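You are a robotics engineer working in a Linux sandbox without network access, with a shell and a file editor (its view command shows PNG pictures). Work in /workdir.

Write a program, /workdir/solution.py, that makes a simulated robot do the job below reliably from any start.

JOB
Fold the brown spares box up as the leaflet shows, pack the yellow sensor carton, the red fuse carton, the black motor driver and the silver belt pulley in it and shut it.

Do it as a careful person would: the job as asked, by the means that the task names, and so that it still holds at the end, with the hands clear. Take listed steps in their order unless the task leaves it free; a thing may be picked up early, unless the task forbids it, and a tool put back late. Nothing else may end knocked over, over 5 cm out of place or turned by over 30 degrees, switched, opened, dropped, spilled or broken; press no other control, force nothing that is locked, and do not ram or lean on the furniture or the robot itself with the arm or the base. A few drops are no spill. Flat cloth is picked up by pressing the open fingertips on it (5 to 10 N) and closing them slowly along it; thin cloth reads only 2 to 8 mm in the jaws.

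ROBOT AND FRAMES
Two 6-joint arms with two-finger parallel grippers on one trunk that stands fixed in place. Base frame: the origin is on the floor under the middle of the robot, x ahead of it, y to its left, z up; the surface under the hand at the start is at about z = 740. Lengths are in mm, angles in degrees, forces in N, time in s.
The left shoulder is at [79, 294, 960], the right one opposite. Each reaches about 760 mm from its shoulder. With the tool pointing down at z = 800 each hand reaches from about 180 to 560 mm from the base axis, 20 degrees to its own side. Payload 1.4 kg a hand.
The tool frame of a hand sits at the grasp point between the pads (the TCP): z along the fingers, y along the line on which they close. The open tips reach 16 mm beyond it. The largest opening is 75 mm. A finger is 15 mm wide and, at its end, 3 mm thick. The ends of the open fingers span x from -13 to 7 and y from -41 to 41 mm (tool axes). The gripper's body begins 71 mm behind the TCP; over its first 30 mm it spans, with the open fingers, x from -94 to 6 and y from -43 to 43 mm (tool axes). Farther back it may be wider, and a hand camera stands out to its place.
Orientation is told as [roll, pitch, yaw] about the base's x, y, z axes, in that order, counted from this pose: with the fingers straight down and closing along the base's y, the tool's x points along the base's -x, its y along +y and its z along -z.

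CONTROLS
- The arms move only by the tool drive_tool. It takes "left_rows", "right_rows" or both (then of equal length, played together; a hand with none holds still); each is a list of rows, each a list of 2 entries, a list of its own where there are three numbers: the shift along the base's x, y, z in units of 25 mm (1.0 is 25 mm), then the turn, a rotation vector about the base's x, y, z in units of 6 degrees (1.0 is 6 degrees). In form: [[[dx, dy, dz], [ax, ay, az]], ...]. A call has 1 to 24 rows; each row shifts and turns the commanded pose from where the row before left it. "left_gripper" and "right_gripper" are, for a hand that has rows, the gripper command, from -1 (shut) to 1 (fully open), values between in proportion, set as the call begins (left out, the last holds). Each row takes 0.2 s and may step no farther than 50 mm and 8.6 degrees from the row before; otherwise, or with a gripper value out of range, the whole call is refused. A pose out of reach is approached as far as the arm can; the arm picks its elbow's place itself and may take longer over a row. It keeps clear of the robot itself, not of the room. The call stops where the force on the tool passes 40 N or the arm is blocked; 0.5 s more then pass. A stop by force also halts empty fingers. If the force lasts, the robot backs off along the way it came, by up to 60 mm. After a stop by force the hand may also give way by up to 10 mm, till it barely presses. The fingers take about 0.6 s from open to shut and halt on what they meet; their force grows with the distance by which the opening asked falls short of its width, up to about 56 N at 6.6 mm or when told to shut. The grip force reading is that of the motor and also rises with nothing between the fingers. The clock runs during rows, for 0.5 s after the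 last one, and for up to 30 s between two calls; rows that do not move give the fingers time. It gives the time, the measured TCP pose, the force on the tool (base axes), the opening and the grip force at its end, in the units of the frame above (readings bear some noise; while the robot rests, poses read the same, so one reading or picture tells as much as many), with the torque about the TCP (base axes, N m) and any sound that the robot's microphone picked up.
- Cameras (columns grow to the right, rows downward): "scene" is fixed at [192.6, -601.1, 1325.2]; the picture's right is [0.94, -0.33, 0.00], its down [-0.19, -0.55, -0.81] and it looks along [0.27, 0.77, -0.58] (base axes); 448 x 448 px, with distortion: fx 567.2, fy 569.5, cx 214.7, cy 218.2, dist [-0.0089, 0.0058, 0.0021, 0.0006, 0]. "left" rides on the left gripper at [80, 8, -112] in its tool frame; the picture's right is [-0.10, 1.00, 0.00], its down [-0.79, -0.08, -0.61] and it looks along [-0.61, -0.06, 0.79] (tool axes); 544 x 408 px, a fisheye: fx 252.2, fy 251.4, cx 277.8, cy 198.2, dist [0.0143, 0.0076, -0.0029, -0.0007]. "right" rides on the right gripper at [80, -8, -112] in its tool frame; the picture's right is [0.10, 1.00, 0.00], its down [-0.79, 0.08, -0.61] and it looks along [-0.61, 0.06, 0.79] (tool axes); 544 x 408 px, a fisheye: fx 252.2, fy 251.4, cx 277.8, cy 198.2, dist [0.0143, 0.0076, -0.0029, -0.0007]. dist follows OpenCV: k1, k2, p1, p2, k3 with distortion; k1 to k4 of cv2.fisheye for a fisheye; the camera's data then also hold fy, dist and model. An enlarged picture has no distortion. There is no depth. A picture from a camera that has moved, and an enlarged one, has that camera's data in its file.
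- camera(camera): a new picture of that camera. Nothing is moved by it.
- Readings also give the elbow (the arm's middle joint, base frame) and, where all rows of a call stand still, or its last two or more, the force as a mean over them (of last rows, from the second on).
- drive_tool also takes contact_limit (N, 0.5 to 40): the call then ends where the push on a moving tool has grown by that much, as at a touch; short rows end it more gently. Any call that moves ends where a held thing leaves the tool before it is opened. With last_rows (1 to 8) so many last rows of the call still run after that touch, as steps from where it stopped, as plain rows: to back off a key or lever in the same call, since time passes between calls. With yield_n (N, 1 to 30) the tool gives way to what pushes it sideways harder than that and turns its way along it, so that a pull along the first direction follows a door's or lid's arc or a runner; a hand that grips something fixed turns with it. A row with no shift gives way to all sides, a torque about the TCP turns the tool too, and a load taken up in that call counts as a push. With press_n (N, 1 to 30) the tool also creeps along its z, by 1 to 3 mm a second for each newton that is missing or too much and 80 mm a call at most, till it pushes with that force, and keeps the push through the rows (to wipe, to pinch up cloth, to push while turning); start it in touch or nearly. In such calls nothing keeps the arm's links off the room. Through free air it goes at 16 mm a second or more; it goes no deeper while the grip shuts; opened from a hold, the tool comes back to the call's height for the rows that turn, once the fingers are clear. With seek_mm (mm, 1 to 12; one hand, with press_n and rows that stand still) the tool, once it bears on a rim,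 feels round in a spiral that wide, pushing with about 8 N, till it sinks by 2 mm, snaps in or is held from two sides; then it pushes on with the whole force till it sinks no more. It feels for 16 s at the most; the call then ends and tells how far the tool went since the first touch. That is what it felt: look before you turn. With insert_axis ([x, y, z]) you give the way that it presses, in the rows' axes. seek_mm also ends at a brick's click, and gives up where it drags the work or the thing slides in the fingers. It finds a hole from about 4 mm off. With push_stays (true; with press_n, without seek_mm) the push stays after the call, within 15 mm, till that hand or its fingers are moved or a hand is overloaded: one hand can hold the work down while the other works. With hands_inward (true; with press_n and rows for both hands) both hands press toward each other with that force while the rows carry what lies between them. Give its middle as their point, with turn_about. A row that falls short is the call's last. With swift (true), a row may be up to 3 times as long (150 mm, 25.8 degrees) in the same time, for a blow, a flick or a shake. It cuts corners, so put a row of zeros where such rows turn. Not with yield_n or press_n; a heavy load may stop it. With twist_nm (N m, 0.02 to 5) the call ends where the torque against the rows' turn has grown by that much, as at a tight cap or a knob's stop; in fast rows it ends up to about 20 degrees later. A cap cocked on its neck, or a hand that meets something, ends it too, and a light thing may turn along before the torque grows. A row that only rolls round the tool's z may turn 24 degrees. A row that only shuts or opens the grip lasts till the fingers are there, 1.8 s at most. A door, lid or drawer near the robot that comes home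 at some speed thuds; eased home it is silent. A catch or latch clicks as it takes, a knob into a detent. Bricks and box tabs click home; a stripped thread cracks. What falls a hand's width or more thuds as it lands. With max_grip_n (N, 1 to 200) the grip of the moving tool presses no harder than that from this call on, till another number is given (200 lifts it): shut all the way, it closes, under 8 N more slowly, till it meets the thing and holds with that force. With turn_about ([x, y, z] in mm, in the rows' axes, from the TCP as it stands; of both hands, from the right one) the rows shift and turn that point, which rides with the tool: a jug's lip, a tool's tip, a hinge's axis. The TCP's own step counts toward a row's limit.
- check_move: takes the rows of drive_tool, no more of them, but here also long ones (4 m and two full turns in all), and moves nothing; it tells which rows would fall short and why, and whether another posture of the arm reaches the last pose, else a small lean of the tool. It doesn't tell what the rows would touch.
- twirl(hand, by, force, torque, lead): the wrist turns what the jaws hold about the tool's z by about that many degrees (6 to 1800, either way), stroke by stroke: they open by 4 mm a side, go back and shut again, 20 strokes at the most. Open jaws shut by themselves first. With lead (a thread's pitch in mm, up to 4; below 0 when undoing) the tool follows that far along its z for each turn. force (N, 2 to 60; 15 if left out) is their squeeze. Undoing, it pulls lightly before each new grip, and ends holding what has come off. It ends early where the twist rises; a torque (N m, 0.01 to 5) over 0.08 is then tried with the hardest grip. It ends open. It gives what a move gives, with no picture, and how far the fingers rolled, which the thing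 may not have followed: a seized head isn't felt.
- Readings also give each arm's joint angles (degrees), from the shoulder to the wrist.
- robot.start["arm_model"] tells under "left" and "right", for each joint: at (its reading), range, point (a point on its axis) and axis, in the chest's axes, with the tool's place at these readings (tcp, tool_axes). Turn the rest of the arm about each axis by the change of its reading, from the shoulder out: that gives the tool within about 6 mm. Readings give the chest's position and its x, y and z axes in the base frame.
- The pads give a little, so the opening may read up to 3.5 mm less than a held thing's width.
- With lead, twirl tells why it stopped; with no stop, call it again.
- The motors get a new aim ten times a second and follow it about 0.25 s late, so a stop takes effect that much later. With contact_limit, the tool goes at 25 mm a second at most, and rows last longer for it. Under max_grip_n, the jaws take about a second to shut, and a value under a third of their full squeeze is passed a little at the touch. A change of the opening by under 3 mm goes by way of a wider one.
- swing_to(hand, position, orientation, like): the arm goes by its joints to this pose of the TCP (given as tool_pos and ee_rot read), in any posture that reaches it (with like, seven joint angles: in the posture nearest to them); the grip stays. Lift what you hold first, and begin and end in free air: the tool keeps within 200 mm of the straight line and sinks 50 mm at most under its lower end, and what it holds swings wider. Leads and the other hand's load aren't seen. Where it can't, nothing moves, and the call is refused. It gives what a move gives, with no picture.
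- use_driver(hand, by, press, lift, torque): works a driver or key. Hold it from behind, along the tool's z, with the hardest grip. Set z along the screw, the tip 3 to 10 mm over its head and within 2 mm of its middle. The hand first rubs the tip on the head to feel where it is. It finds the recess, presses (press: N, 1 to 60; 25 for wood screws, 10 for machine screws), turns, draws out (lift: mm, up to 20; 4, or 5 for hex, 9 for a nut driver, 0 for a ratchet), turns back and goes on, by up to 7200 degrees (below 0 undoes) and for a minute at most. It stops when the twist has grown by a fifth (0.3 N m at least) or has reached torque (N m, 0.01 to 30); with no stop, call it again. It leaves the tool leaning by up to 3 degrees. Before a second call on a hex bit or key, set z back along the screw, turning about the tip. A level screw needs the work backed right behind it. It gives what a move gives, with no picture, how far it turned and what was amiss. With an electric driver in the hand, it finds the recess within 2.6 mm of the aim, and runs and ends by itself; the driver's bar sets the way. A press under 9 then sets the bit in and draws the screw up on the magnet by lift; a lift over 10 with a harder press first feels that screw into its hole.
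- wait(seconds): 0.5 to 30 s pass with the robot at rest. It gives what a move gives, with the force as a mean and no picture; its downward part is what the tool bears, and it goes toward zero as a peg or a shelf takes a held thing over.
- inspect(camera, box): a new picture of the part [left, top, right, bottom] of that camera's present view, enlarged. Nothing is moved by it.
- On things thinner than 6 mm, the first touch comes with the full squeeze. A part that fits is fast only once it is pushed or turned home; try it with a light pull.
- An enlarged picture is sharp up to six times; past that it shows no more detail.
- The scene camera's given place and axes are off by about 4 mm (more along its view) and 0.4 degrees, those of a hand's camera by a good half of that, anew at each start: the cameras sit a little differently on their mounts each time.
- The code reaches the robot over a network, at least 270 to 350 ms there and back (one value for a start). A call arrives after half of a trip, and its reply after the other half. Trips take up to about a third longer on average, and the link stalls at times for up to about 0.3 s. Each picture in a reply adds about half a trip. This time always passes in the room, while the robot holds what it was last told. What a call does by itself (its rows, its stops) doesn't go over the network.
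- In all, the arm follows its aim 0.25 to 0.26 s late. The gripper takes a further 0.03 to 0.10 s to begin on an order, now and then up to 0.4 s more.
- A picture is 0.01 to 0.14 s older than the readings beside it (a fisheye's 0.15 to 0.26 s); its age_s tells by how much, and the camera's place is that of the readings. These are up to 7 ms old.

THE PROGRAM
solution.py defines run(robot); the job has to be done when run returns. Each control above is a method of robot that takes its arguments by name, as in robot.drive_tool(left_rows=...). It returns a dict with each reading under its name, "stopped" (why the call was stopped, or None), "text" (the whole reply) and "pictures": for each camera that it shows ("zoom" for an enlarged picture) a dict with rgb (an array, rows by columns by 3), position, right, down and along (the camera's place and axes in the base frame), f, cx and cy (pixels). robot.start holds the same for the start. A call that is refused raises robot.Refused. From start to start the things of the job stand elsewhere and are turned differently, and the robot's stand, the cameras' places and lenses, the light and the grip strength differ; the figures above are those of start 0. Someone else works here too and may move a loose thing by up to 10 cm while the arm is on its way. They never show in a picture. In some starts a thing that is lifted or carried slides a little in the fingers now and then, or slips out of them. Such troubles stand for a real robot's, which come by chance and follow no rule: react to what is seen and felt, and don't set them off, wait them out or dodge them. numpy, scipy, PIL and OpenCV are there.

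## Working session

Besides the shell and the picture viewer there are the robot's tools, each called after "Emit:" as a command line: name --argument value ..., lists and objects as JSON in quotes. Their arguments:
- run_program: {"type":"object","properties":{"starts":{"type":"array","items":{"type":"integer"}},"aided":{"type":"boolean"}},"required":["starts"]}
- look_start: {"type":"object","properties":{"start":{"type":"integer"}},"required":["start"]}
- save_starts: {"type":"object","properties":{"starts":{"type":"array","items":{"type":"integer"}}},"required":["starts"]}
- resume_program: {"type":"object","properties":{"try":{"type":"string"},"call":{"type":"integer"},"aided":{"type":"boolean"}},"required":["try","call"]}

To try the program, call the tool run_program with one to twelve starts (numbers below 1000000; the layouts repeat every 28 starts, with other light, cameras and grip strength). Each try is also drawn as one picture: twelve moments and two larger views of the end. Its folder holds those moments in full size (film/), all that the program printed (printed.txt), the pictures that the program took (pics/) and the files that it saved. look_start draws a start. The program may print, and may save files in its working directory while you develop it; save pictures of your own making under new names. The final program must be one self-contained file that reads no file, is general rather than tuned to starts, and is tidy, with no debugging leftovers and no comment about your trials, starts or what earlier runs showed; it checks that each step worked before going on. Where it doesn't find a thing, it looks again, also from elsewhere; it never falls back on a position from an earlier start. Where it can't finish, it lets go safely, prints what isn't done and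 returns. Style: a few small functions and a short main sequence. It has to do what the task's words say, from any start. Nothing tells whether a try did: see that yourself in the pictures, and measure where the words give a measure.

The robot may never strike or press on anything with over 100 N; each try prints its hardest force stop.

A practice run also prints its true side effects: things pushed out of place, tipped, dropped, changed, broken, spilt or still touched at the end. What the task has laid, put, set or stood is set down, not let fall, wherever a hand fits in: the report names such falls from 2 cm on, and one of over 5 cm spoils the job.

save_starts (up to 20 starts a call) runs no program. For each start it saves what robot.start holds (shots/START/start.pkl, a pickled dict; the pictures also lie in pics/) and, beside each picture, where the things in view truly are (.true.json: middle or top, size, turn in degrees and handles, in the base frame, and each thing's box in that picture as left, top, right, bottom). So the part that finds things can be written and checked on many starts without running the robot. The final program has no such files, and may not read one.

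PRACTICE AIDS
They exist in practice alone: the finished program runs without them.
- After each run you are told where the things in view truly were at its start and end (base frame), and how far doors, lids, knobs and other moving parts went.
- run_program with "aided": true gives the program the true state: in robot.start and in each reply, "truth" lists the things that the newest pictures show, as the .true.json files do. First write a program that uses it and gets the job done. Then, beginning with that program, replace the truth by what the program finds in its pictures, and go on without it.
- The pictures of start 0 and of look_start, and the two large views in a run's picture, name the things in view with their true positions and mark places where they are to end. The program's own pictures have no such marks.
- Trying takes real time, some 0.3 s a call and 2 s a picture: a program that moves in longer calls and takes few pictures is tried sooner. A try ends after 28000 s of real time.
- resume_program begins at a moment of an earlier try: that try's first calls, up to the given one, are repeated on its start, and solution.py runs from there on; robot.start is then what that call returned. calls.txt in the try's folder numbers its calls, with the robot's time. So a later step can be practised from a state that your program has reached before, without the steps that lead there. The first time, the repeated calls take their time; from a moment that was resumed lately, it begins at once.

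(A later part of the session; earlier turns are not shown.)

```bash
cd /workdir && cat src/e_fold.py
```

```text
# ---------------------------------------------------------------------------- folding

OWN_SIDE = {"left": 1, "right": -1}
OTHER = {"left": "right", "right": "left"}
CORNER = np.array([6.6, 0, 15.5])   # of the fingertips, on the camera's side
HOLD = 19
SETTING_TIME = 4                    # for which a crease is held bent, so that it springs back less


def abreast(hand, pitch, lean=0.0):
    """Jaws along u and the camera on the hand's own side, leaning to that side by pitch and toward u by lean."""
    return stance(90 * OWN_SIDE[hand], pitch, lean * OWN_SIDE[hand])


def waiting(hand, distance=100):
    """Where a hand has a good view of the box."""
    return Way((0, distance * OWN_SIDE[hand], 115), abreast(hand, 10))


def stand_by(cell):
    """Takes the open hands to either side of the box, as near as is handy for them however it lies."""
    middle = np.clip(box_frame(cell.state)[0], (360, 0, TABLE), (410, 130, TABLE))
    cell.move({hand: [waiting(hand, 155)] for hand in HANDS}, dict.fromkeys(HANDS, 75), frame=(middle, np.eye(3)))


def press_ways(spot, axes, force):
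    """Ways that bring shut fingers down on a spot of the card and press it with a force."""
    return [Way((*spot[:2], max(75, spot[2] + 35)), axes, CORNER), Way(spot + 13 * UP, axes, CORNER),
            Way(spot, axes, CORNER, pace=5), Way(spot, axes, CORNER, -force * UP / 2), Way(spot, axes, CORNER, -force * UP)]


def holding(hand, lean):
    """Jaws along v and the camera toward the robot, leaning to the hand's own side."""
    return stance(180 + 20 * OWN_SIDE[hand], 0, lean * OWN_SIDE[hand])


class Holder:
    """A hand that pins the card to the mat at a spot."""

    def __init__(self, hand, u, v, axes, force, height=CARD):
        self.hand, self.spot = hand, np.array([u, v, height])
        self.ways = press_ways(self.spot, axes, force)

    def hover(self):
        return {self.hand: self.ways[:1]}

    def press(self):
        return {self.hand: self.ways[1:]}

    def brace(self, force):
        return {self.hand: [self.ways[-1]._replace(force=self.ways[-1].force + force)]}

    def release(self):
        return {self.hand: self.ways[2::-1]}


class Leaf:
    """A panel whose parent lies flat, and the hands that fold it up; lift is the force this takes at its rim,
    push the one that makes the rim cling to a fingertip."""

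    SPAN = 40

    def __init__(self, name, hand, holder, length, lift=4.0, push=8.2, pitch=33):
        self.name, self.hand, self.holder, self.length = name, hand, holder, length
        self.lift, self.push, self.pitch = lift, push, pitch
        self.outward, self.deepest = PANELS[name].outward, max(0.3 * length, 15)
        self.outer = V * np.sign(self.axes(0)[:, 1] @ self.outward)
        self.nail, self.pad = CORNER - 2.3 * self.outer, CORNER + self.SPAN / 2 * self.outer

    def axes(self, lean):
        """Jaws across the crease, leaning toward it."""
        if self.outward[0]:
            return abreast(self.hand, self.pitch, -self.outward[0] * lean)
        return stance(180, self.pitch, -self.outward[1] * lean)

    def rim(self, along, angle):
        """The lower edge of the rim at a crease angle, and the panel's direction and normal."""
        crease = np.cross(self.outward, UP)
        radial, normal = turn(crease * angle) @ self.outward, turn(crease * angle) @ UP
        hinge = self.outward * PANELS[self.name].hinge + np.abs(crease) * along + UP * CARD / 2
        return hinge + radial * self.length - normal * CARD / 2, radial, normal

    def beside(self, along, height, lean=5, tip=CORNER, force=(0, 0, 0), pace=30):
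        return Way(self.rim(along, 0)[0] + 17 * self.outward + height * UP, self.axes(lean), tip, force, pace)

    def landing(self, along, lean, tip):
        """Ways that set a fingertip on the mat beside the flat panel."""
        return [*[self.beside(along, 32, lean, tip)] * 2, self.beside(along, 14, lean, tip, pace=10),
                self.beside(along, 0, lean, tip, pace=4), *[self.beside(along, 0, lean, tip, -4 * UP)] * 2]

    def land(self, cell, along, lean, tip):
        """Feels for the mat, and returns how much higher than known it lies."""
        ways = self.landing(along, lean, tip)
        cell.move({self.hand: ways}, hold=0)
        return -cell.miss(self.hand, ways[-1])[2] * UP

    def pry(self, cell, along, push):
        """Pushes the flat rim toward the other hand with shut fingers, and carries it up by friction."""
        raised, rim = self.land(cell, along, 4, self.nail), self.rim(along, 0)[0]
        line = (self.holder.spot - rim) * [1, 1, 0]
        inward = line / -(line @ self.outward)
        ways = [Way(rim + raised, self.axes(4), self.nail, max(push, 7) * inward - down * UP, 10) for down in (3, 3, 3, 2)]
        cell.move({self.hand: ways, **self.holder.brace(-0.8 * push * inward)})
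        if cell.miss(self.hand, ways[0]) @ self.outward < 10:
            ways = []
            for angle in range(0, 43, 4):
                rim, _, normal = self.rim(along, angle)
                force = turn(np.cross(self.outward, UP) * angle) @ inward * push + self.lift * min(angle / 13, 1) * normal
                ways.append(Way(rim + raised, self.axes(np.clip(angle - 14, 4, 16)), self.nail, force))
            cell.move({self.hand: ways})
        cell.move({self.hand: [self.beside(along, 40), self.beside(along, 75)], **self.holder.brace(0)})

    def sweep(self, along, first, last, undercut):
        """Ways on which the outer finger, leaning outward, leads the raised panel round its crease."""
        flush, ways = 90 - undercut, []
        depth = np.clip(self.rim(along, first)[0][2] - 2, 4, self.deepest)
        for angle in np.linspace(first + 4, last, int(last - first) // 8 + 1):
            rim, radial, normal = self.rim(along, angle)
            reach = np.interp(angle, [flush - self.length / 3, flush + 20], [depth, self.deepest])
            force = np.interp(angle - first, [0, 35], [0.75 if first < 45 else 0.3, 1]) * normal
            force -= np.interp(angle, [25, 70], [1.25, 0]) * radial
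            ways.append(Way(rim - reach * self.rim(along, max(angle, flush))[1], self.axes(-undercut), self.pad, force * self.lift))
        return ways

    def felt_angle(self, cell):
        """The crease's angle by the place of the outer fingertip; 0 if that cannot be on the panel."""
        tip = cell.tip(self.hand, self.pad)
        out, up = tip @ self.outward - PANELS[self.name].hinge, tip[2] - CARD / 2
        return np.arctan2(max(up, 0), out) / RAD if 14 < np.hypot(out, up) < self.length + 1 else 0

    def flatten(self, cell, along, way):
        """Pushes the upright panel on, step by step as it gives, till it is pressed on its parent; returns whether it is."""
        force, aim = np.linalg.norm(way.force), 98
        way = way._replace(axes=self.axes(-5) if self.outward[0] < 0 else way.axes, pace=8)
        for _ in range(14):
            angle = self.felt_angle(cell)
            stiffness = np.interp(angle, [90, 170], [0.07, 0.2])
            force = max(force + (aim - angle) * stiffness, 1.5)
            if angle < 55 or force > (18 if angle < 155 else 13):
                break
            aim = angle + min(18 if angle < 150 else 25, (20 - force) / stiffness)
            rim, radial, _ = self.rim(along, aim)
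            steeper = np.interp(angle, [70, 100, 135, 155], [80, 115, 158, 172])
            way = way._replace(point=rim - self.deepest * radial, force=force * self.rim(along, steeper)[2])
            cell.move({self.hand: [way], **self.holder.brace(3 * self.outward * np.sin(aim * RAD))}, hold=0)
        if angle > 145:
            cell.pause(SETTING_TIME)
        rim, radial, _ = self.rim(along, 120)
        back = rim - self.deepest * radial if angle > 55 else rim + 20 * UP
        cell.move({self.hand: [way._replace(force=(0, 0, 0), pace=30), Way(back, way.axes, way.tip)]}, hold=0)
        return angle > 145

    def lead(self, cell, along, flat):
        """Leads the raised panel upright, or on till it lies flat, and lets it spring back; returns whether it got there."""
        first, last = min(cell.angle(self.name), 80), 98 if flat else 92
        choices = {undercut: self.landing(along, -undercut, self.pad) + self.sweep(along, first, last, undercut)
                   for undercut in (15, 10, 5, 0)}
        undercut = cell.feasible(self.hand, choices)
        ways, start = self.sweep(along, first, last, undercut), self.rim(along, first)[0]
        if start[2] > self.deepest + 12:
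            outside, height = start + 17 * self.outward, start[2] - self.deepest - 4
            entry = [Way(outside + 20 * UP, ways[0].axes, self.pad)] * 2
        else:
            outside, entry = self.rim(along, 0)[0] + 17 * self.outward, []
            height = self.land(cell, along, -undercut, self.pad)[2] + np.clip(start[2] - 6, 1, 4)
        entry += [Way(np.r_[outside[:2], height], ways[0].axes, self.pad, pace=12)] * 2
        entry += [entry[-1]._replace(point=np.r_[start[:2], height] - 5 * self.outward, pace=5)]
        entry += [entry[-1]._replace(force=np.interp(first, [25, 60], [1, 0]) * (-1.25 * self.lift * self.outward - UP))] * 2
        cell.move({self.hand: entry + ways, **self.holder.brace(3 * self.outward)})
        done = not flat or self.flatten(cell, along, ways[-1])
        away = ways[-1]._replace(point=ways[-1].point + 35 * self.outward + 25 * UP, force=(0, 0, 0))
        cell.move({self.hand: [away, self.beside(along, 75)], **self.holder.brace(0)})
        return done

    def fold_up(self, cell, pry_at, along, rest):
        """Folds the panel, again and again until it stays up at about its angle of rest."""
        hand, holder, flat = self.hand, self.holder, rest > 90
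        cell.move({hand: [self.beside(pry_at, 75)], **holder.hover()}, dict.fromkeys(HANDS, 0))
        cell.look(holder.hand, leeway=3)
        cell.move(holder.press())
        cell.look(hand, leeway=5)
        for tries, push in enumerate(np.array([1, 1.12, 0.88, 1.05, 0.93, 1.12]) * self.push):
            if cell.angle(self.name) < 12:
                cell.move({}, {hand: 0}, hold=2)
                self.pry(cell, pry_at, push)
                cell.expect(self.name, 10, 7)
                cell.look(hand, leeway=8)
                if self.rim(along, cell.angle(self.name))[0][2] < 3:
                    continue
            cell.move({}, {hand: self.SPAN}, hold=2)
            done = self.lead(cell, along, flat)
            for name in NAMES:
                if PANELS[name].parent == self.name:
                    cell.expect(name, -40 * done if flat else 22, 12)
            cell.look(hand, [self.name], leeway=6)
            if cell.angle(self.name) > rest - 14 and (done or tries > 2):
                return cell.expect(self.name, rest if flat else cell.angle(self.name), 4)
        raise Trouble(f"the {self.name} does not come up")


def raise_side(cell, sign):
    hand = "left" if sign > 0 else "right"
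    own, holder = OWN_SIDE[hand], OTHER[hand]
    holder = Holder(holder, -44 if sign > 0 else 33, -26 * own, holding(holder, 29), HOLD)
    side = "far" if sign > 0 else "near"
    Leaf(side + " side", hand, holder, 50.5).fold_up(cell, 0, 20 * own, 93)
    cell.move(holder.release())


def on_panel(cell, name, point, angles):
    """Box-frame place of a point of a panel, and the panel's turn, were some creases at other angles."""
    turns, shifts = folded([angles.get(crease, cell.angle(crease)) for crease in NAMES])
    k = NAMES.index(name)
    return turns[k] @ point + shifts[k], turns[k]


def ear_ways(cell, name, hand, azimuth, first, last):
    """Ways on which the jaws twist an ear in, holding its side wall upright, and ease it back to where it will rest."""
    sign, end = np.sign(PANELS[name].outline[0])
    reach = 42 if azimuth * end > 0 else 33
    ways = []
    for angle in *np.linspace(first, last, 11), 0.8 * last, 0.6 * last - 4:
        point = on_panel(cell, name, (sign * 110, end * (73 + reach), CARD / 2), {name: min(angle, 146), PANELS[name].parent: 90})[0]
        lean = turn(U * OWN_SIDE[hand] * np.interp(angle, [10, 70], [-14, 0])) @ turn(V * -6 * sign)
        ways.append(Way(point, lean @ stance(azimuth + sign * end * angle)))
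    return ways


def turn_ear_in(cell, name, hand):
    """Takes an ear loosely between the fingers and twists it in as far as the wrist goes."""
    sign, end = np.sign(PANELS[name].outline[0])
    lasts = [last for last in (154, 144, 134, 64, 52, 40, 28) if last > cell.angle(name) + 45]
    choices = {(last, ahead, azimuth): ear_ways(cell, name, hand, azimuth, cell.angle(name) + ahead, last)
               for last in lasts for ahead in (0, 12, 24) for azimuth in (90, -90)}
    ways = choices[cell.feasible(hand, choices)]
    top = on_panel(cell, name, (sign * 124, end * 110, CARD / 2), {})[0]
    start, rest = ways[0]._replace(point=np.r_[top[:2], ways[0].point[2]]), ways[-1]
    cell.move({hand: [start._replace(point=start.point + 42 * UP)] * 2 + [start._replace(pace=14)]}, {hand: 46})
    cell.move({}, {hand: 7}, hold=2)
    cell.move({hand: [ways[0]._replace(pace=6), *ways[1:-2]]})
    cell.pause(SETTING_TIME)
    cell.move({hand: ways[-2:]}, hold=0)
    cell.move({hand: [rest, rest, rest._replace(point=rest.point + 40 * UP, pace=20), waiting(hand)]}, {hand: 30})


def pinch_ear(cell, name):
    """Pushes a back ear on and pinches it flat against its side wall, so that it stays clear of the back wall."""
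    sign = np.sign(PANELS[name].outline[0][0])
    leaning = 45 * max(np.cos(cell.angle(PANELS[name].parent) * RAD), 0)

    def astride(u, v, height=32, pace=8):
        return Way((sign * (u + leaning), v, height), abreast("right", 26), (-6, 0, 15.5), pace=pace)

    behind = -88 - 35 * max(np.cos(cell.angle(name) * RAD), 0)
    cell.move({"right": [astride(71, behind, 80, 30)] * 2 + [astride(71, behind, pace=14), astride(71, -46)]}, {"right": 44})
    cell.move({"right": [astride(82, -44, pace=4)]}, {"right": 0}, hold=3)
    cell.pause(SETTING_TIME)
    cell.move({"right": [astride(71, -46, pace=4), astride(71, -85), astride(71, -85, 80, 20), waiting("right")]}, {"right": 44})


def turn_ears_in(cell, end):
    worker = "left" if end == "front" else "right"
    holder = Holder(OTHER[worker], 0, 162 if end == "back" else -170, abreast(OTHER[worker], 22), 16)
    cell.move({worker: [waiting(worker)], **holder.hover()}, {holder.hand: 0})
    cell.move(holder.press())
    names = [f"{side} {end} ear" for side in ("far", "near")]
    cell.look(worker, names, leeway=5)
    for name in names:
        for _ in range(4):
            if cell.angle(name) > 62:
                break
            turn_ear_in(cell, name, worker)
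            cell.expect(PANELS[name].parent, cell.angle(PANELS[name].parent), 5)
            cell.look(worker, [name])
        else:
            if cell.angle(name) < 50:
                raise Trouble(f"the {name} does not turn in")
        if end == "back":
            pinch_ear(cell, name)
            cell.expect(name, 102, 5)
    cell.move(holder.release())


def rolled(wall, top, inner):
    return {"front wall": wall, "wall top": top, "inner wall": inner}


def roll_over(cell, leaf):
    """Rolls the inner wall over the ears with one finger while the other backs the front wall; returns whether it went over."""
    first, bent = cell.angle("front wall"), cell.angle("wall top") + cell.angle("inner wall")

    def rolling(span, wall, over, inward, down):
        over = max(over, bent - 10)
        spot = 0, 134.3 + np.interp(over, [90, 135], [27, 32]), 0
        point = on_panel(cell, "inner wall", spot, rolled(wall, over * 0.6, over * 0.4))[0]
        axes = leaf.axes(np.interp(over, [80, 135], [-26, -10]))
        return Way(point, axes, CORNER - (span / 2 + 1.5) * leaf.outer, -inward * V - down * UP, 9)

    def backing(span, wall, push):
        point, axes = on_panel(cell, "front wall", (0, 116, 0), {"front wall": wall})
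        return Way(point, leaf.axes(-26), CORNER + span / 2 * leaf.outer, push * axes[:, 2], 9)

    if bent < 75:
        span, stages = 50, [(first, 0, 0.5, -0.5), (70, 0, 1, -0.3), (88, 3, 1.2, 0), (91, 25, 2.4, 1.1),
                            (91, 48, 3.1, 2.8), (91, 66, 2.5, 4.2), (90, 80, 1.5, 5), (89, 95, 1.5, 6)]
        ways = [rolling(span, *stage) for stage in stages]
    else:
        span, stages = 66, zip(np.linspace(first, 90, 6), np.linspace(0.5, 5.5, 6))
        ways = [backing(span, *stage) for stage in stages]
    outside = ways[0]._replace(point=ways[0].point + 32 * V, force=(0, 0, 0), pace=30)
    cell.move({leaf.hand: [outside._replace(point=outside.point + 25 * UP), outside]}, {leaf.hand: span})
    cell.move({leaf.hand: ways}, hold=0)
    ways = [rolling(35, 90, *stage) for stage in [(95, 3, 6), (110, 2.5, 7), (125, 2, 7), (138, 1.5, 7)]]
    cell.move({leaf.hand: ways}, {leaf.hand: 35}, hold=0)
    return np.abs(cell.miss(leaf.hand, ways[-1])[1:]).max() < 16


def pinch_roll(cell, leaf):
    """Squeezes the roll shut, then rubs the inner wall down with a light grip until its tabs click into their slots."""
    hand, clicks = leaf.hand, cell.clicks

    def astride(v, height, lean, down=0):
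        return Way((0, v, height), leaf.axes(lean), CORNER, -down * UP, 3)

    cell.move({hand: [astride(66, 21, 0, 3)._replace(pace=5)]}, {hand: 25})
    cell.move({OTHER[hand]: leaf.holder.release()[OTHER[hand]] + [waiting(OTHER[hand], 155)]})
    for squeeze in (11, 16, 8, 13):
        cell.move({hand: [astride(67, 12, 6, 3), astride(67, 12, 6)]}, {hand: 30}, hold=2, max_grip_n=200)
        cell.move({hand: [astride(75, 16, 4)]}, {hand: 0}, hold=3)
        cell.move({hand: [astride(73, 16, 0, 3)]}, {hand: 0}, hold=2, max_grip_n=squeeze)
        cell.move({hand: [astride(75, 12, 8, 12), astride(78, 7, 18, 17)]}, hold=3)
        cell.move({hand: [astride(73, 10, 4)]}, hold=0)
        if cell.clicks >= clicks + 2:
            break


def press_roll(cell, hand):
    """Presses on the rolled wall's top, which seats the tabs."""
    ways = press_ways(np.array([0, 77, WALL]), abreast(hand, 0), 22)
    cell.move({hand: ways[:1]}, {hand: 6})
    cell.move({hand: ways[1:]}, hold=3)
    cell.move({hand: [*ways[2::-1], waiting(hand)]})


def front_stands(cell, clicked=False):
    """Looks down on the front wall: does it stand rolled over, or how far has it sprung back?"""
    sprung = [rolled(wall, top, inner) for wall in range(0, 66, 5) for top in (3, 25, 50) for inner in (0, 22, 45, 68)]
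    cell.move({"left": [Way((-20, 50, 110), stance(180, 10))], "right": [waiting("right", 155)]}, {"left": 75}, hold=2)
    cell.look("left", leeway=8, shapes=[rolled(90, 85, 95)] + ([] if clicked else sprung))
    return clicked or cell.angle("front wall") > 78


def roll_front(cell):
    holder = Holder("right", 0, -32, abreast("right", 36), 18)
    leaf = Leaf("front wall", "left", holder, 105.3, 2.3, 7.3, 15)
    if cell.angle("front wall") < 22:
        cell.expect("front wall", cell.angle("front wall") + cell.angle("wall top") / 2)
        cell.expect("wall top", 0, 3)
        leaf.fold_up(cell, 0, 0, 36)
    else:
        cell.move({"left": [waiting("left", 155)], **holder.hover()}, {"right": 0})
        cell.move(holder.press())
        cell.look("left", leeway=3)
    if roll_over(cell, leaf):
        pinch_roll(cell, leaf)
    else:
        cell.move({"left": [Way((0, 80, 85), leaf.axes(-10), CORNER, pace=15)]})
        cell.move(holder.release())
    free = Way((0, 75, cell.tip("left", CORNER)[2]), leaf.axes(2), CORNER)
    cell.move({"left": [free] * 3 + [free._replace(point=(0, 75, 90))]}, {"left": 75}, hold=0, max_grip_n=200)


def raise_front(cell):
    clicks = cell.clicks
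    if cell.angle("front wall") < 5 or not front_stands(cell):
        roll_front(cell)
        if not front_stands(cell, cell.clicks >= clicks + 2):
            raise Trouble("the front wall's tabs do not hold")
    for name in "far side", "near side", "far front ear", "near front ear", "front wall":
        cell.expect(name, 90, 1)
    if cell.clicks < clicks + 2:
        press_roll(cell, "left")


def raise_wing(cell, sign):
    holder = Holder("left", *((-40, -182) if sign > 0 else (52, -168)), holding("left", 29), HOLD)
    Leaf("far wing" if sign > 0 else "near wing", "right", holder, 42.8).fold_up(cell, -205, -225, 102)
    cell.move(holder.release())


def raise_flap(cell):
    holder = Holder("left", -10, -175, holding("left", 25), HOLD)
    Leaf("flap", "right", holder, 41.2, 4.6, 9.4, 15).fold_up(cell, 0, 0, 102)
    cell.move(holder.release())
```

```bash
cd /workdir && cat src/h_main.py src/g_lid.py
```

```text
# ---------------------------------------------------------------------------- making room

# Where the box is best worked on (x, y, yaw), how far off that will do, and where fingers must find the mat
Stage = namedtuple("Stage", "ideal leeway landings")
FOR_WALLS = Stage((400, 50, 0), (7, 35, 4), [(151, 10, 0), (-151, -10, 0), (0, 199, 0), (0, -170, 0)])
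FOR_FLAPS = Stage((388, 90, 0), (16, 65, 5), [(139, -215, 0), (-139, -215, 0), (0, -328, 0)])
FOR_LID = Stage((382, 45, 0), (18, 32, 5), [(-80, 70, 0), (-80, -70, 0)])
DRAG_SPOTS = {"left": [("inner wall", 0, 160), ("inner wall", 60, 160), ("far front ear", 110, 100), ("floor", 0, 35)],
              "right": [("flap", 0, -290), ("flap", 50, -285), ("far wing", 100, -220), ("lid", 0, -215),
                        ("lid", 45, -165), ("back wall", 0, -105)]}


def box_outline(cell):
    """The card's rim as it is folded now, in the box frame."""
    turns, shifts = folded(cell.state[ANGLES])
    return np.einsum("nij,nj->ni", turns[CONTOUR[2]], CONTOUR[0]) + shifts[CONTOUR[2]]


def work_pose(cell, table, stage):
    """The best pose of the box for a stage; its present one if that is nearly as good."""
    outline = box_outline(cell)

    def cost(pose):
        cramped = np.r_[16 - read(table.room, laid(stage.landings, pose)), 16 - read(table.to_fixtures, laid(outline, pose)).min()]
        return np.square(np.r_[(pose - stage.ideal) / stage.leeway, np.maximum(cramped, 0) / 4]).sum()

    poses = [stage.ideal + np.array([x, y, 0]) * stage.leeway for x in np.arange(-2, 2.1, 0.5) for y in np.arange(-2, 2.1, 0.2)]
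    best, now = min(poses, key=cost), cell.state[POSE]
    return best if cost(now) > cost(best) + 2 else now


def swept(cell, stage, target):
    """Points that the card and the fingers come to while the box goes to a pose and is worked on there."""
    card = [laid(box_outline(cell), pose) for pose in np.linspace(cell.state[POSE], target, 5)[1:]]
    return np.vstack([*card, laid(np.multiply(stage.landings, 1.06), target)])


def slide(cell, table, target):
    """Drags the card by two spots that lie flat, under the fingertips, to a pose."""
    poses = np.linspace(cell.state[POSE], target, 7)
    down, along, up = {}, {}, {}
    for hand in HANDS:
        paths = [np.array([laid([u, v, CARD], pose) - TABLE * UP for pose in poses])
                 for panel, u, v in DRAG_SPOTS[hand] if all(cell.angle(name) < 15 for name in lineage(panel))]
        path = max(paths, key=lambda p: min(p[:, 0].min(), 235) + 5 * min(read(table.room, p).min(), 8))
        axes = abreast(hand, 10)
        down[hand] = press_ways(path[0], axes, 7)
        along[hand] = [Way(b, axes, CORNER, 3.6 * (b - a) / (np.linalg.norm(b - a) + 0.5) - 7 * UP, 20) for a, b in zip(path, path[1:])]
        up[hand] = [Way(path[-1], axes, CORNER, -7 * UP), Way(path[-1], axes, CORNER), Way(path[-1] + 72 * UP, axes, CORNER)]
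    for ways in down, along, up:
        cell.move(ways, dict.fromkeys(HANDS, 0), frame=BASE_FRAME)
    cell.forget(POSE, target, [15, 15, 5])


def make_room(cell, table, stage):
    """Lays aside the parts that are in a stage's way, and slides the box to where both hands can work round it."""
    fixed = set()
    for _ in range(8):
        stand_by(cell)
        table.watch([cell.look("left", leeway=8), cell.look("right")])
        target = work_pose(cell, table, stage)
        to_zone = distances(covered(swept(cell, stage, target)))
        in_way = [name for name in table.parts.keys() - fixed
                  if read(to_zone, table.footprint(name)).min() < 10 and not is_inside(cell, table, name, 95)]
        if in_way:
            zone = covered(np.vstack([swept(cell, s, work_pose(cell, table, s)) for s in (FOR_WALLS, FOR_FLAPS, FOR_LID)]))
            fixed.update(name for name in sorted(in_way) if not park(cell, table, name, zone))
        elif np.array_equal(target, cell.state[POSE]):
            return
        else:
            slide(cell, table, target)


# ---------------------------------------------------------------------------- the job

def go_home(cell):
    pending = set(HANDS)
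    for hand in HANDS * 2:
        with suppress(cell.robot.Refused):
            if hand in pending:
                cell.swing(hand, (320, 30 + 160 * OWN_SIDE[hand], 170), stance(180 - 10 * OWN_SIDE[hand]))
                pending.remove(hand)


def survey(cell):
    """Finds the blank, the parts and the free mat."""
    go_home(cell)
    views = [cell.find_blank("left"), cell.look("right")]
    for hand, way in LOOKOUTS[4:]:
        if not any(view.agreeing for view in views):
            cell.move({hand: [way], OTHER[hand]: [aside(OTHER[hand])]}, hold=2, frame=BASE_FRAME)
            views.append(cell.find_blank(hand))
    if not any(view.agreeing for view in views):
        raise Trouble("the blank is not to be seen")
    cell.move({hand: [Way((440, 40 + 180 * OWN_SIDE[hand], 140), stance(180, 25))] for hand in HANDS}, hold=2, frame=BASE_FRAME)
    return Table(cell, views + [cell.look(hand) for hand in HANDS])


def nudge(cell, hand, shifts, force=0):
    """Moves a hand slowly by the first of some shifts that it can make."""
    for shift in shifts:
        place, axes, _ = cell.arms[hand].goal
        with suppress(Trouble):
            return cell.move({hand: [Way(place - BASE_FRAME[0] + shift, axes, (0, 0, 0), -force * UP, 10)]}, hold=2, frame=BASE_FRAME)


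def let_go(cell):
    """Eases off, sets down what is carried, opens the fingers and takes both hands up and clear."""
    for hand in HANDS:
        cell.resume(hand, cell.arms[hand].command)
        nudge(cell, hand, [np.zeros(3)])
    if cell.carrier:
        nudge(cell, cell.carrier, [(8 - cell.tip(cell.carrier, GRIP)[2]) * UP], force=2)
    cell.carrier = None
    with suppress(Trouble):
        cell.move({}, {hand: min(cell.gap(hand) + 14, 75) for hand in HANDS}, hold=3, max_grip_n=200)
    for hand in HANDS:
        rise = max(100 - cell.tip(hand)[2], 30)
        nudge(cell, hand, [rise * UP, -rise * cell.arms[hand].goal[1][:, 2]])
    for hand in HANDS:
        with suppress(Trouble):
            cell.move({hand: [aside(hand)]}, frame=BASE_FRAME)
    go_home(cell)
    cell.move({}, dict.fromkeys(HANDS, 75), hold=3)


def attempt(cell, step, *args, room=None):
    """Does a step, after making room for it; after trouble it lets go, looks at the box and tries again."""
    for tries_left in range(3, -1, -1):
        try:
            if room:
                make_room(cell, *room)
            return step(cell, *args)
        except (Trouble, cell.robot.Refused) as trouble:
            print("Trouble:", trouble)
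            let_go(cell)
            if not tries_left:
                raise
            for hand in HANDS:
                cell.look(hand, leeway=15)


def job(table):
    """The steps in the leaflet's order: what each achieves, where the box lies for it, and how it is done."""
    return [("far side wall up", FOR_WALLS, raise_side, 1),
            ("near side wall up", FOR_WALLS, raise_side, -1),
            ("front ears in", FOR_WALLS, turn_ears_in, "front"),
            ("back ears in", FOR_WALLS, turn_ears_in, "back"),
            ("front wall rolled over", FOR_WALLS, raise_front),
            ("near wing up", FOR_FLAPS, raise_wing, -1),
            ("far wing up", FOR_FLAPS, raise_wing, 1),
            ("flap up", FOR_FLAPS, raise_flap),
            *[(name + " packed", None if k else FOR_LID, pack, table, name) for k, name in enumerate(PARTS)],
            ("parts checked", None, check_packing, table),
            ("lid shut", None, shut_lid)]


def run(robot):
    cell, steps = Cell(robot), job(None)
    try:
        table = attempt(cell, survey)
        steps = job(table)
        while steps:
            _, stage, *step = steps[0]
            attempt(cell, *step, room=stage and (table, stage))
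            print("Done:", steps.pop(0)[0])
        stand_by(cell)
    except (Trouble, robot.Refused):
        print("Not done:", ", ".join(step[0] for step in steps))


# ---------------------------------------------------------------------------- the lid

def lid_angles(back, total, flap=0):
    return {"back wall": back, "lid": total - back, "flap": flap}


def lid_total(cell):
    """The angle by which the lid has turned, from 0 when flat to 180 when shut."""
    return cell.angle("back wall") + cell.angle("lid")


def lift_lid(cell, last=72, end_flap=35):
    """Holds the box by its front wall, and draws the lid up by its flap so that it stays off the mat."""
    hold, ways = Way((0, 73, 28), stance(180, 10), pace=15), []
    for total in np.linspace(lid_total(cell), last, 9):
        flap = np.interp(total, [0, last], [85, end_flap])
        point = on_panel(cell, "flap", (0, -288, CARD / 2), lid_angles(0.9 * total, total, flap))[0]
        force = turn(-U * total) @ (UP - np.interp(total, [5, 25], [0, 4]) * V) * min(total / 8, 1)
        ways.append(Way(point, stance(180, 22, total + flap - 90), force=force, pace=16))
    grips = {"left": hold, "right": ways[0]}
    cell.move({hand: [way._replace(point=way.point + 60 * UP, pace=30)] * 2 + [way] for hand, way in grips.items()}, {"left": 44, "right": 64})
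    cell.move({"left": [hold._replace(force=-5 * UP)]}, dict.fromkeys(HANDS, 0), hold=4)
    cell.move({"right": ways, "left": [hold._replace(force=2 * V - 5 * UP)]})
    cell.pause(SETTING_TIME)
    rest = ways[4]._replace(force=(0, 0, 0))
    cell.move({"right": [*ways[-2:4:-1], rest], "left": [hold]})
    cell.move({"right": [rest] * 3 + [rest._replace(point=rest.point + 55 * UP)],
               "left": [hold] * 3 + [hold._replace(point=hold.point + 60 * UP, pace=30), waiting("left", 130)]}, dict.fromkeys(HANDS, 60))


def cradle(cell, total, push=0.0):
    """The right hand's way: its upper finger turns the lid, and in the end its lower one backs the back wall."""
    lean = np.interp(total, [140, 158, 180], [46, 33, 12])
    back = np.interp(total, [lid_total(cell), 135], [cell.angle("back wall"), 90])
    corner = on_panel(cell, "lid", (0, -270, 0), lid_angles(back, total))[0]
    depth = np.interp(total, [65, 120, 160, 180], [45, 76, 74, 68])
    force = turn(-U * total) @ UP * np.interp(total, [60, 130], [0.8, 2]) + push * V
    point = corner + depth * turn(-U * max(total, 105 - lean)) @ V
    return Way(np.maximum(point, [0, -999, 80 * np.sin(lean * RAD) + 8]), stance(180, 5, -lean), CORNER + 39.5 * V, force, 14)


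def fingertip(point, force=(0, 0, 0), pace=8):
    """The left hand's way, with shut fingers that lean away from the front of the box."""
    return Way(point, stance(180, 5, 28), CORNER - 2.3 * V, force, pace)


def stop(push=0.0):
    return fingertip((0, 78.5, 42), -push * V)


def bring_lid_over(cell, last=156):
    totals = np.linspace(lid_total(cell), 125, 10)
    ways = [cradle(cell, total) for total in totals]
    behind = ways[0]._replace(point=ways[0].point - 55 * V, force=(0, 0, 0), pace=30)
    cell.move({"right": [behind._replace(point=behind.point + 80 * UP), behind],
               "left": [fingertip((0, 110, 80), pace=30), fingertip((0, 95, 42), pace=20), stop()]}, {"left": 0, "right": 75})
    cell.move({"right": ways, "left": [stop(0.5)]})
    cell.move({"right": [cradle(cell, 135, 2)], "left": [stop(2.5)]})
    cell.move({"right": [cradle(cell, 140, 3)], "left": [stop(3.5)]})
    cell.move({"right": [cradle(cell, total, 3) for total in np.linspace(146, last, 3)]})
    cell.move({"right": [cradle(cell, last)], "left": [stop(), fingertip((0, 125, 50), pace=20), fingertip((0, 125, 95), pace=20)]})


def tuck(cell, total, flap, push):
    point, axes = on_panel(cell, "flap", (0, -292, 0), lid_angles(90, total, flap))
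    return fingertip(point, push * axes[:, 2])


def tuck_flap(cell):
    """Takes the lid by a fingertip on its flap, bends the flap in and leads it down inside the front wall."""
    first, total = cell.angle("flap"), lid_total(cell)
    push = (125 - first) / 14
    landing = [tuck(cell, total - 9, first, 0), tuck(cell, total, first + 5, 0.5)]
    cell.move({"left": [landing[0]._replace(point=landing[0].point + 30 * V, pace=20), *landing]})
    cell.move({"left": [tuck(cell, 156, flap, push * part) for flap, part in zip(np.linspace(first + 20, 114, 4), (0.3, 0.55, 0.8, 1))],
               "right": [cradle(cell, 156, part * push) for part in (0.3, 0.55, 0.8, 1)]})
    cell.move({"left": [tuck(cell, 164, 114, push), tuck(cell, 172, 110, push)], "right": [cradle(cell, 164, push), cradle(cell, 174, push)]})
    cell.move({"left": [tuck(cell, 170, 90, 0), fingertip((0, 95, 75))], "right": [cradle(cell, 176, 1)]})


def press_lid(cell):
    ways = press_ways(np.array([0, 48, WALL]), stance(180, 5, 15), 6)
    cell.move({"left": [ways[0]._replace(point=(0, 90, 105)), ways[0]._replace(point=(0, 48, 105)), ways[1]._replace(pace=6), *ways[2:]],
               "right": [cradle(cell, 176, 1)]})
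    cell.pause(SETTING_TIME)
    away = cradle(cell, 172)
    cell.move({"right": [away._replace(point=away.point + 50 * UP - 30 * V, force=(0, 0, 0)), waiting("right", 155)]})
    cell.move({"left": [*ways[2::-1], waiting("left", 130)]})


def shut_lid(cell):
    if lid_total(cell) < 20:
        lift_lid(cell)
        cell.expect("lid", 3)
        cell.expect("flap", 60, 12)
    cell.move({"right": [Way((0, -260, 200), abreast("right", 10))]}, {"right": 75})
    cell.look("right", ["back wall"], leeway=5)
    bring_lid_over(cell)
    cell.expect("back wall", 90, 1)
    cell.expect("lid", 63, 5)
    cell.expect("flap", cell.angle("flap"), 5)
    cell.look("left", leeway=4)
    tuck_flap(cell)
    press_lid(cell)
    for name in "lid", "flap", "far wing", "near wing":
        cell.expect(name, 90, 2)
    cell.move({"left": [Way((-20, 40, 110), stance(180, 10))]}, {"left": 75}, hold=3)
    cell.look("left", ["lid"], leeway=5)
    if cell.angle("lid") < 84:
        cell.expect("back wall", 60, 15)
        cell.expect("lid", 40, 15)
        cell.expect("flap", 60, 15)
        raise Trouble("the lid springs open")
```

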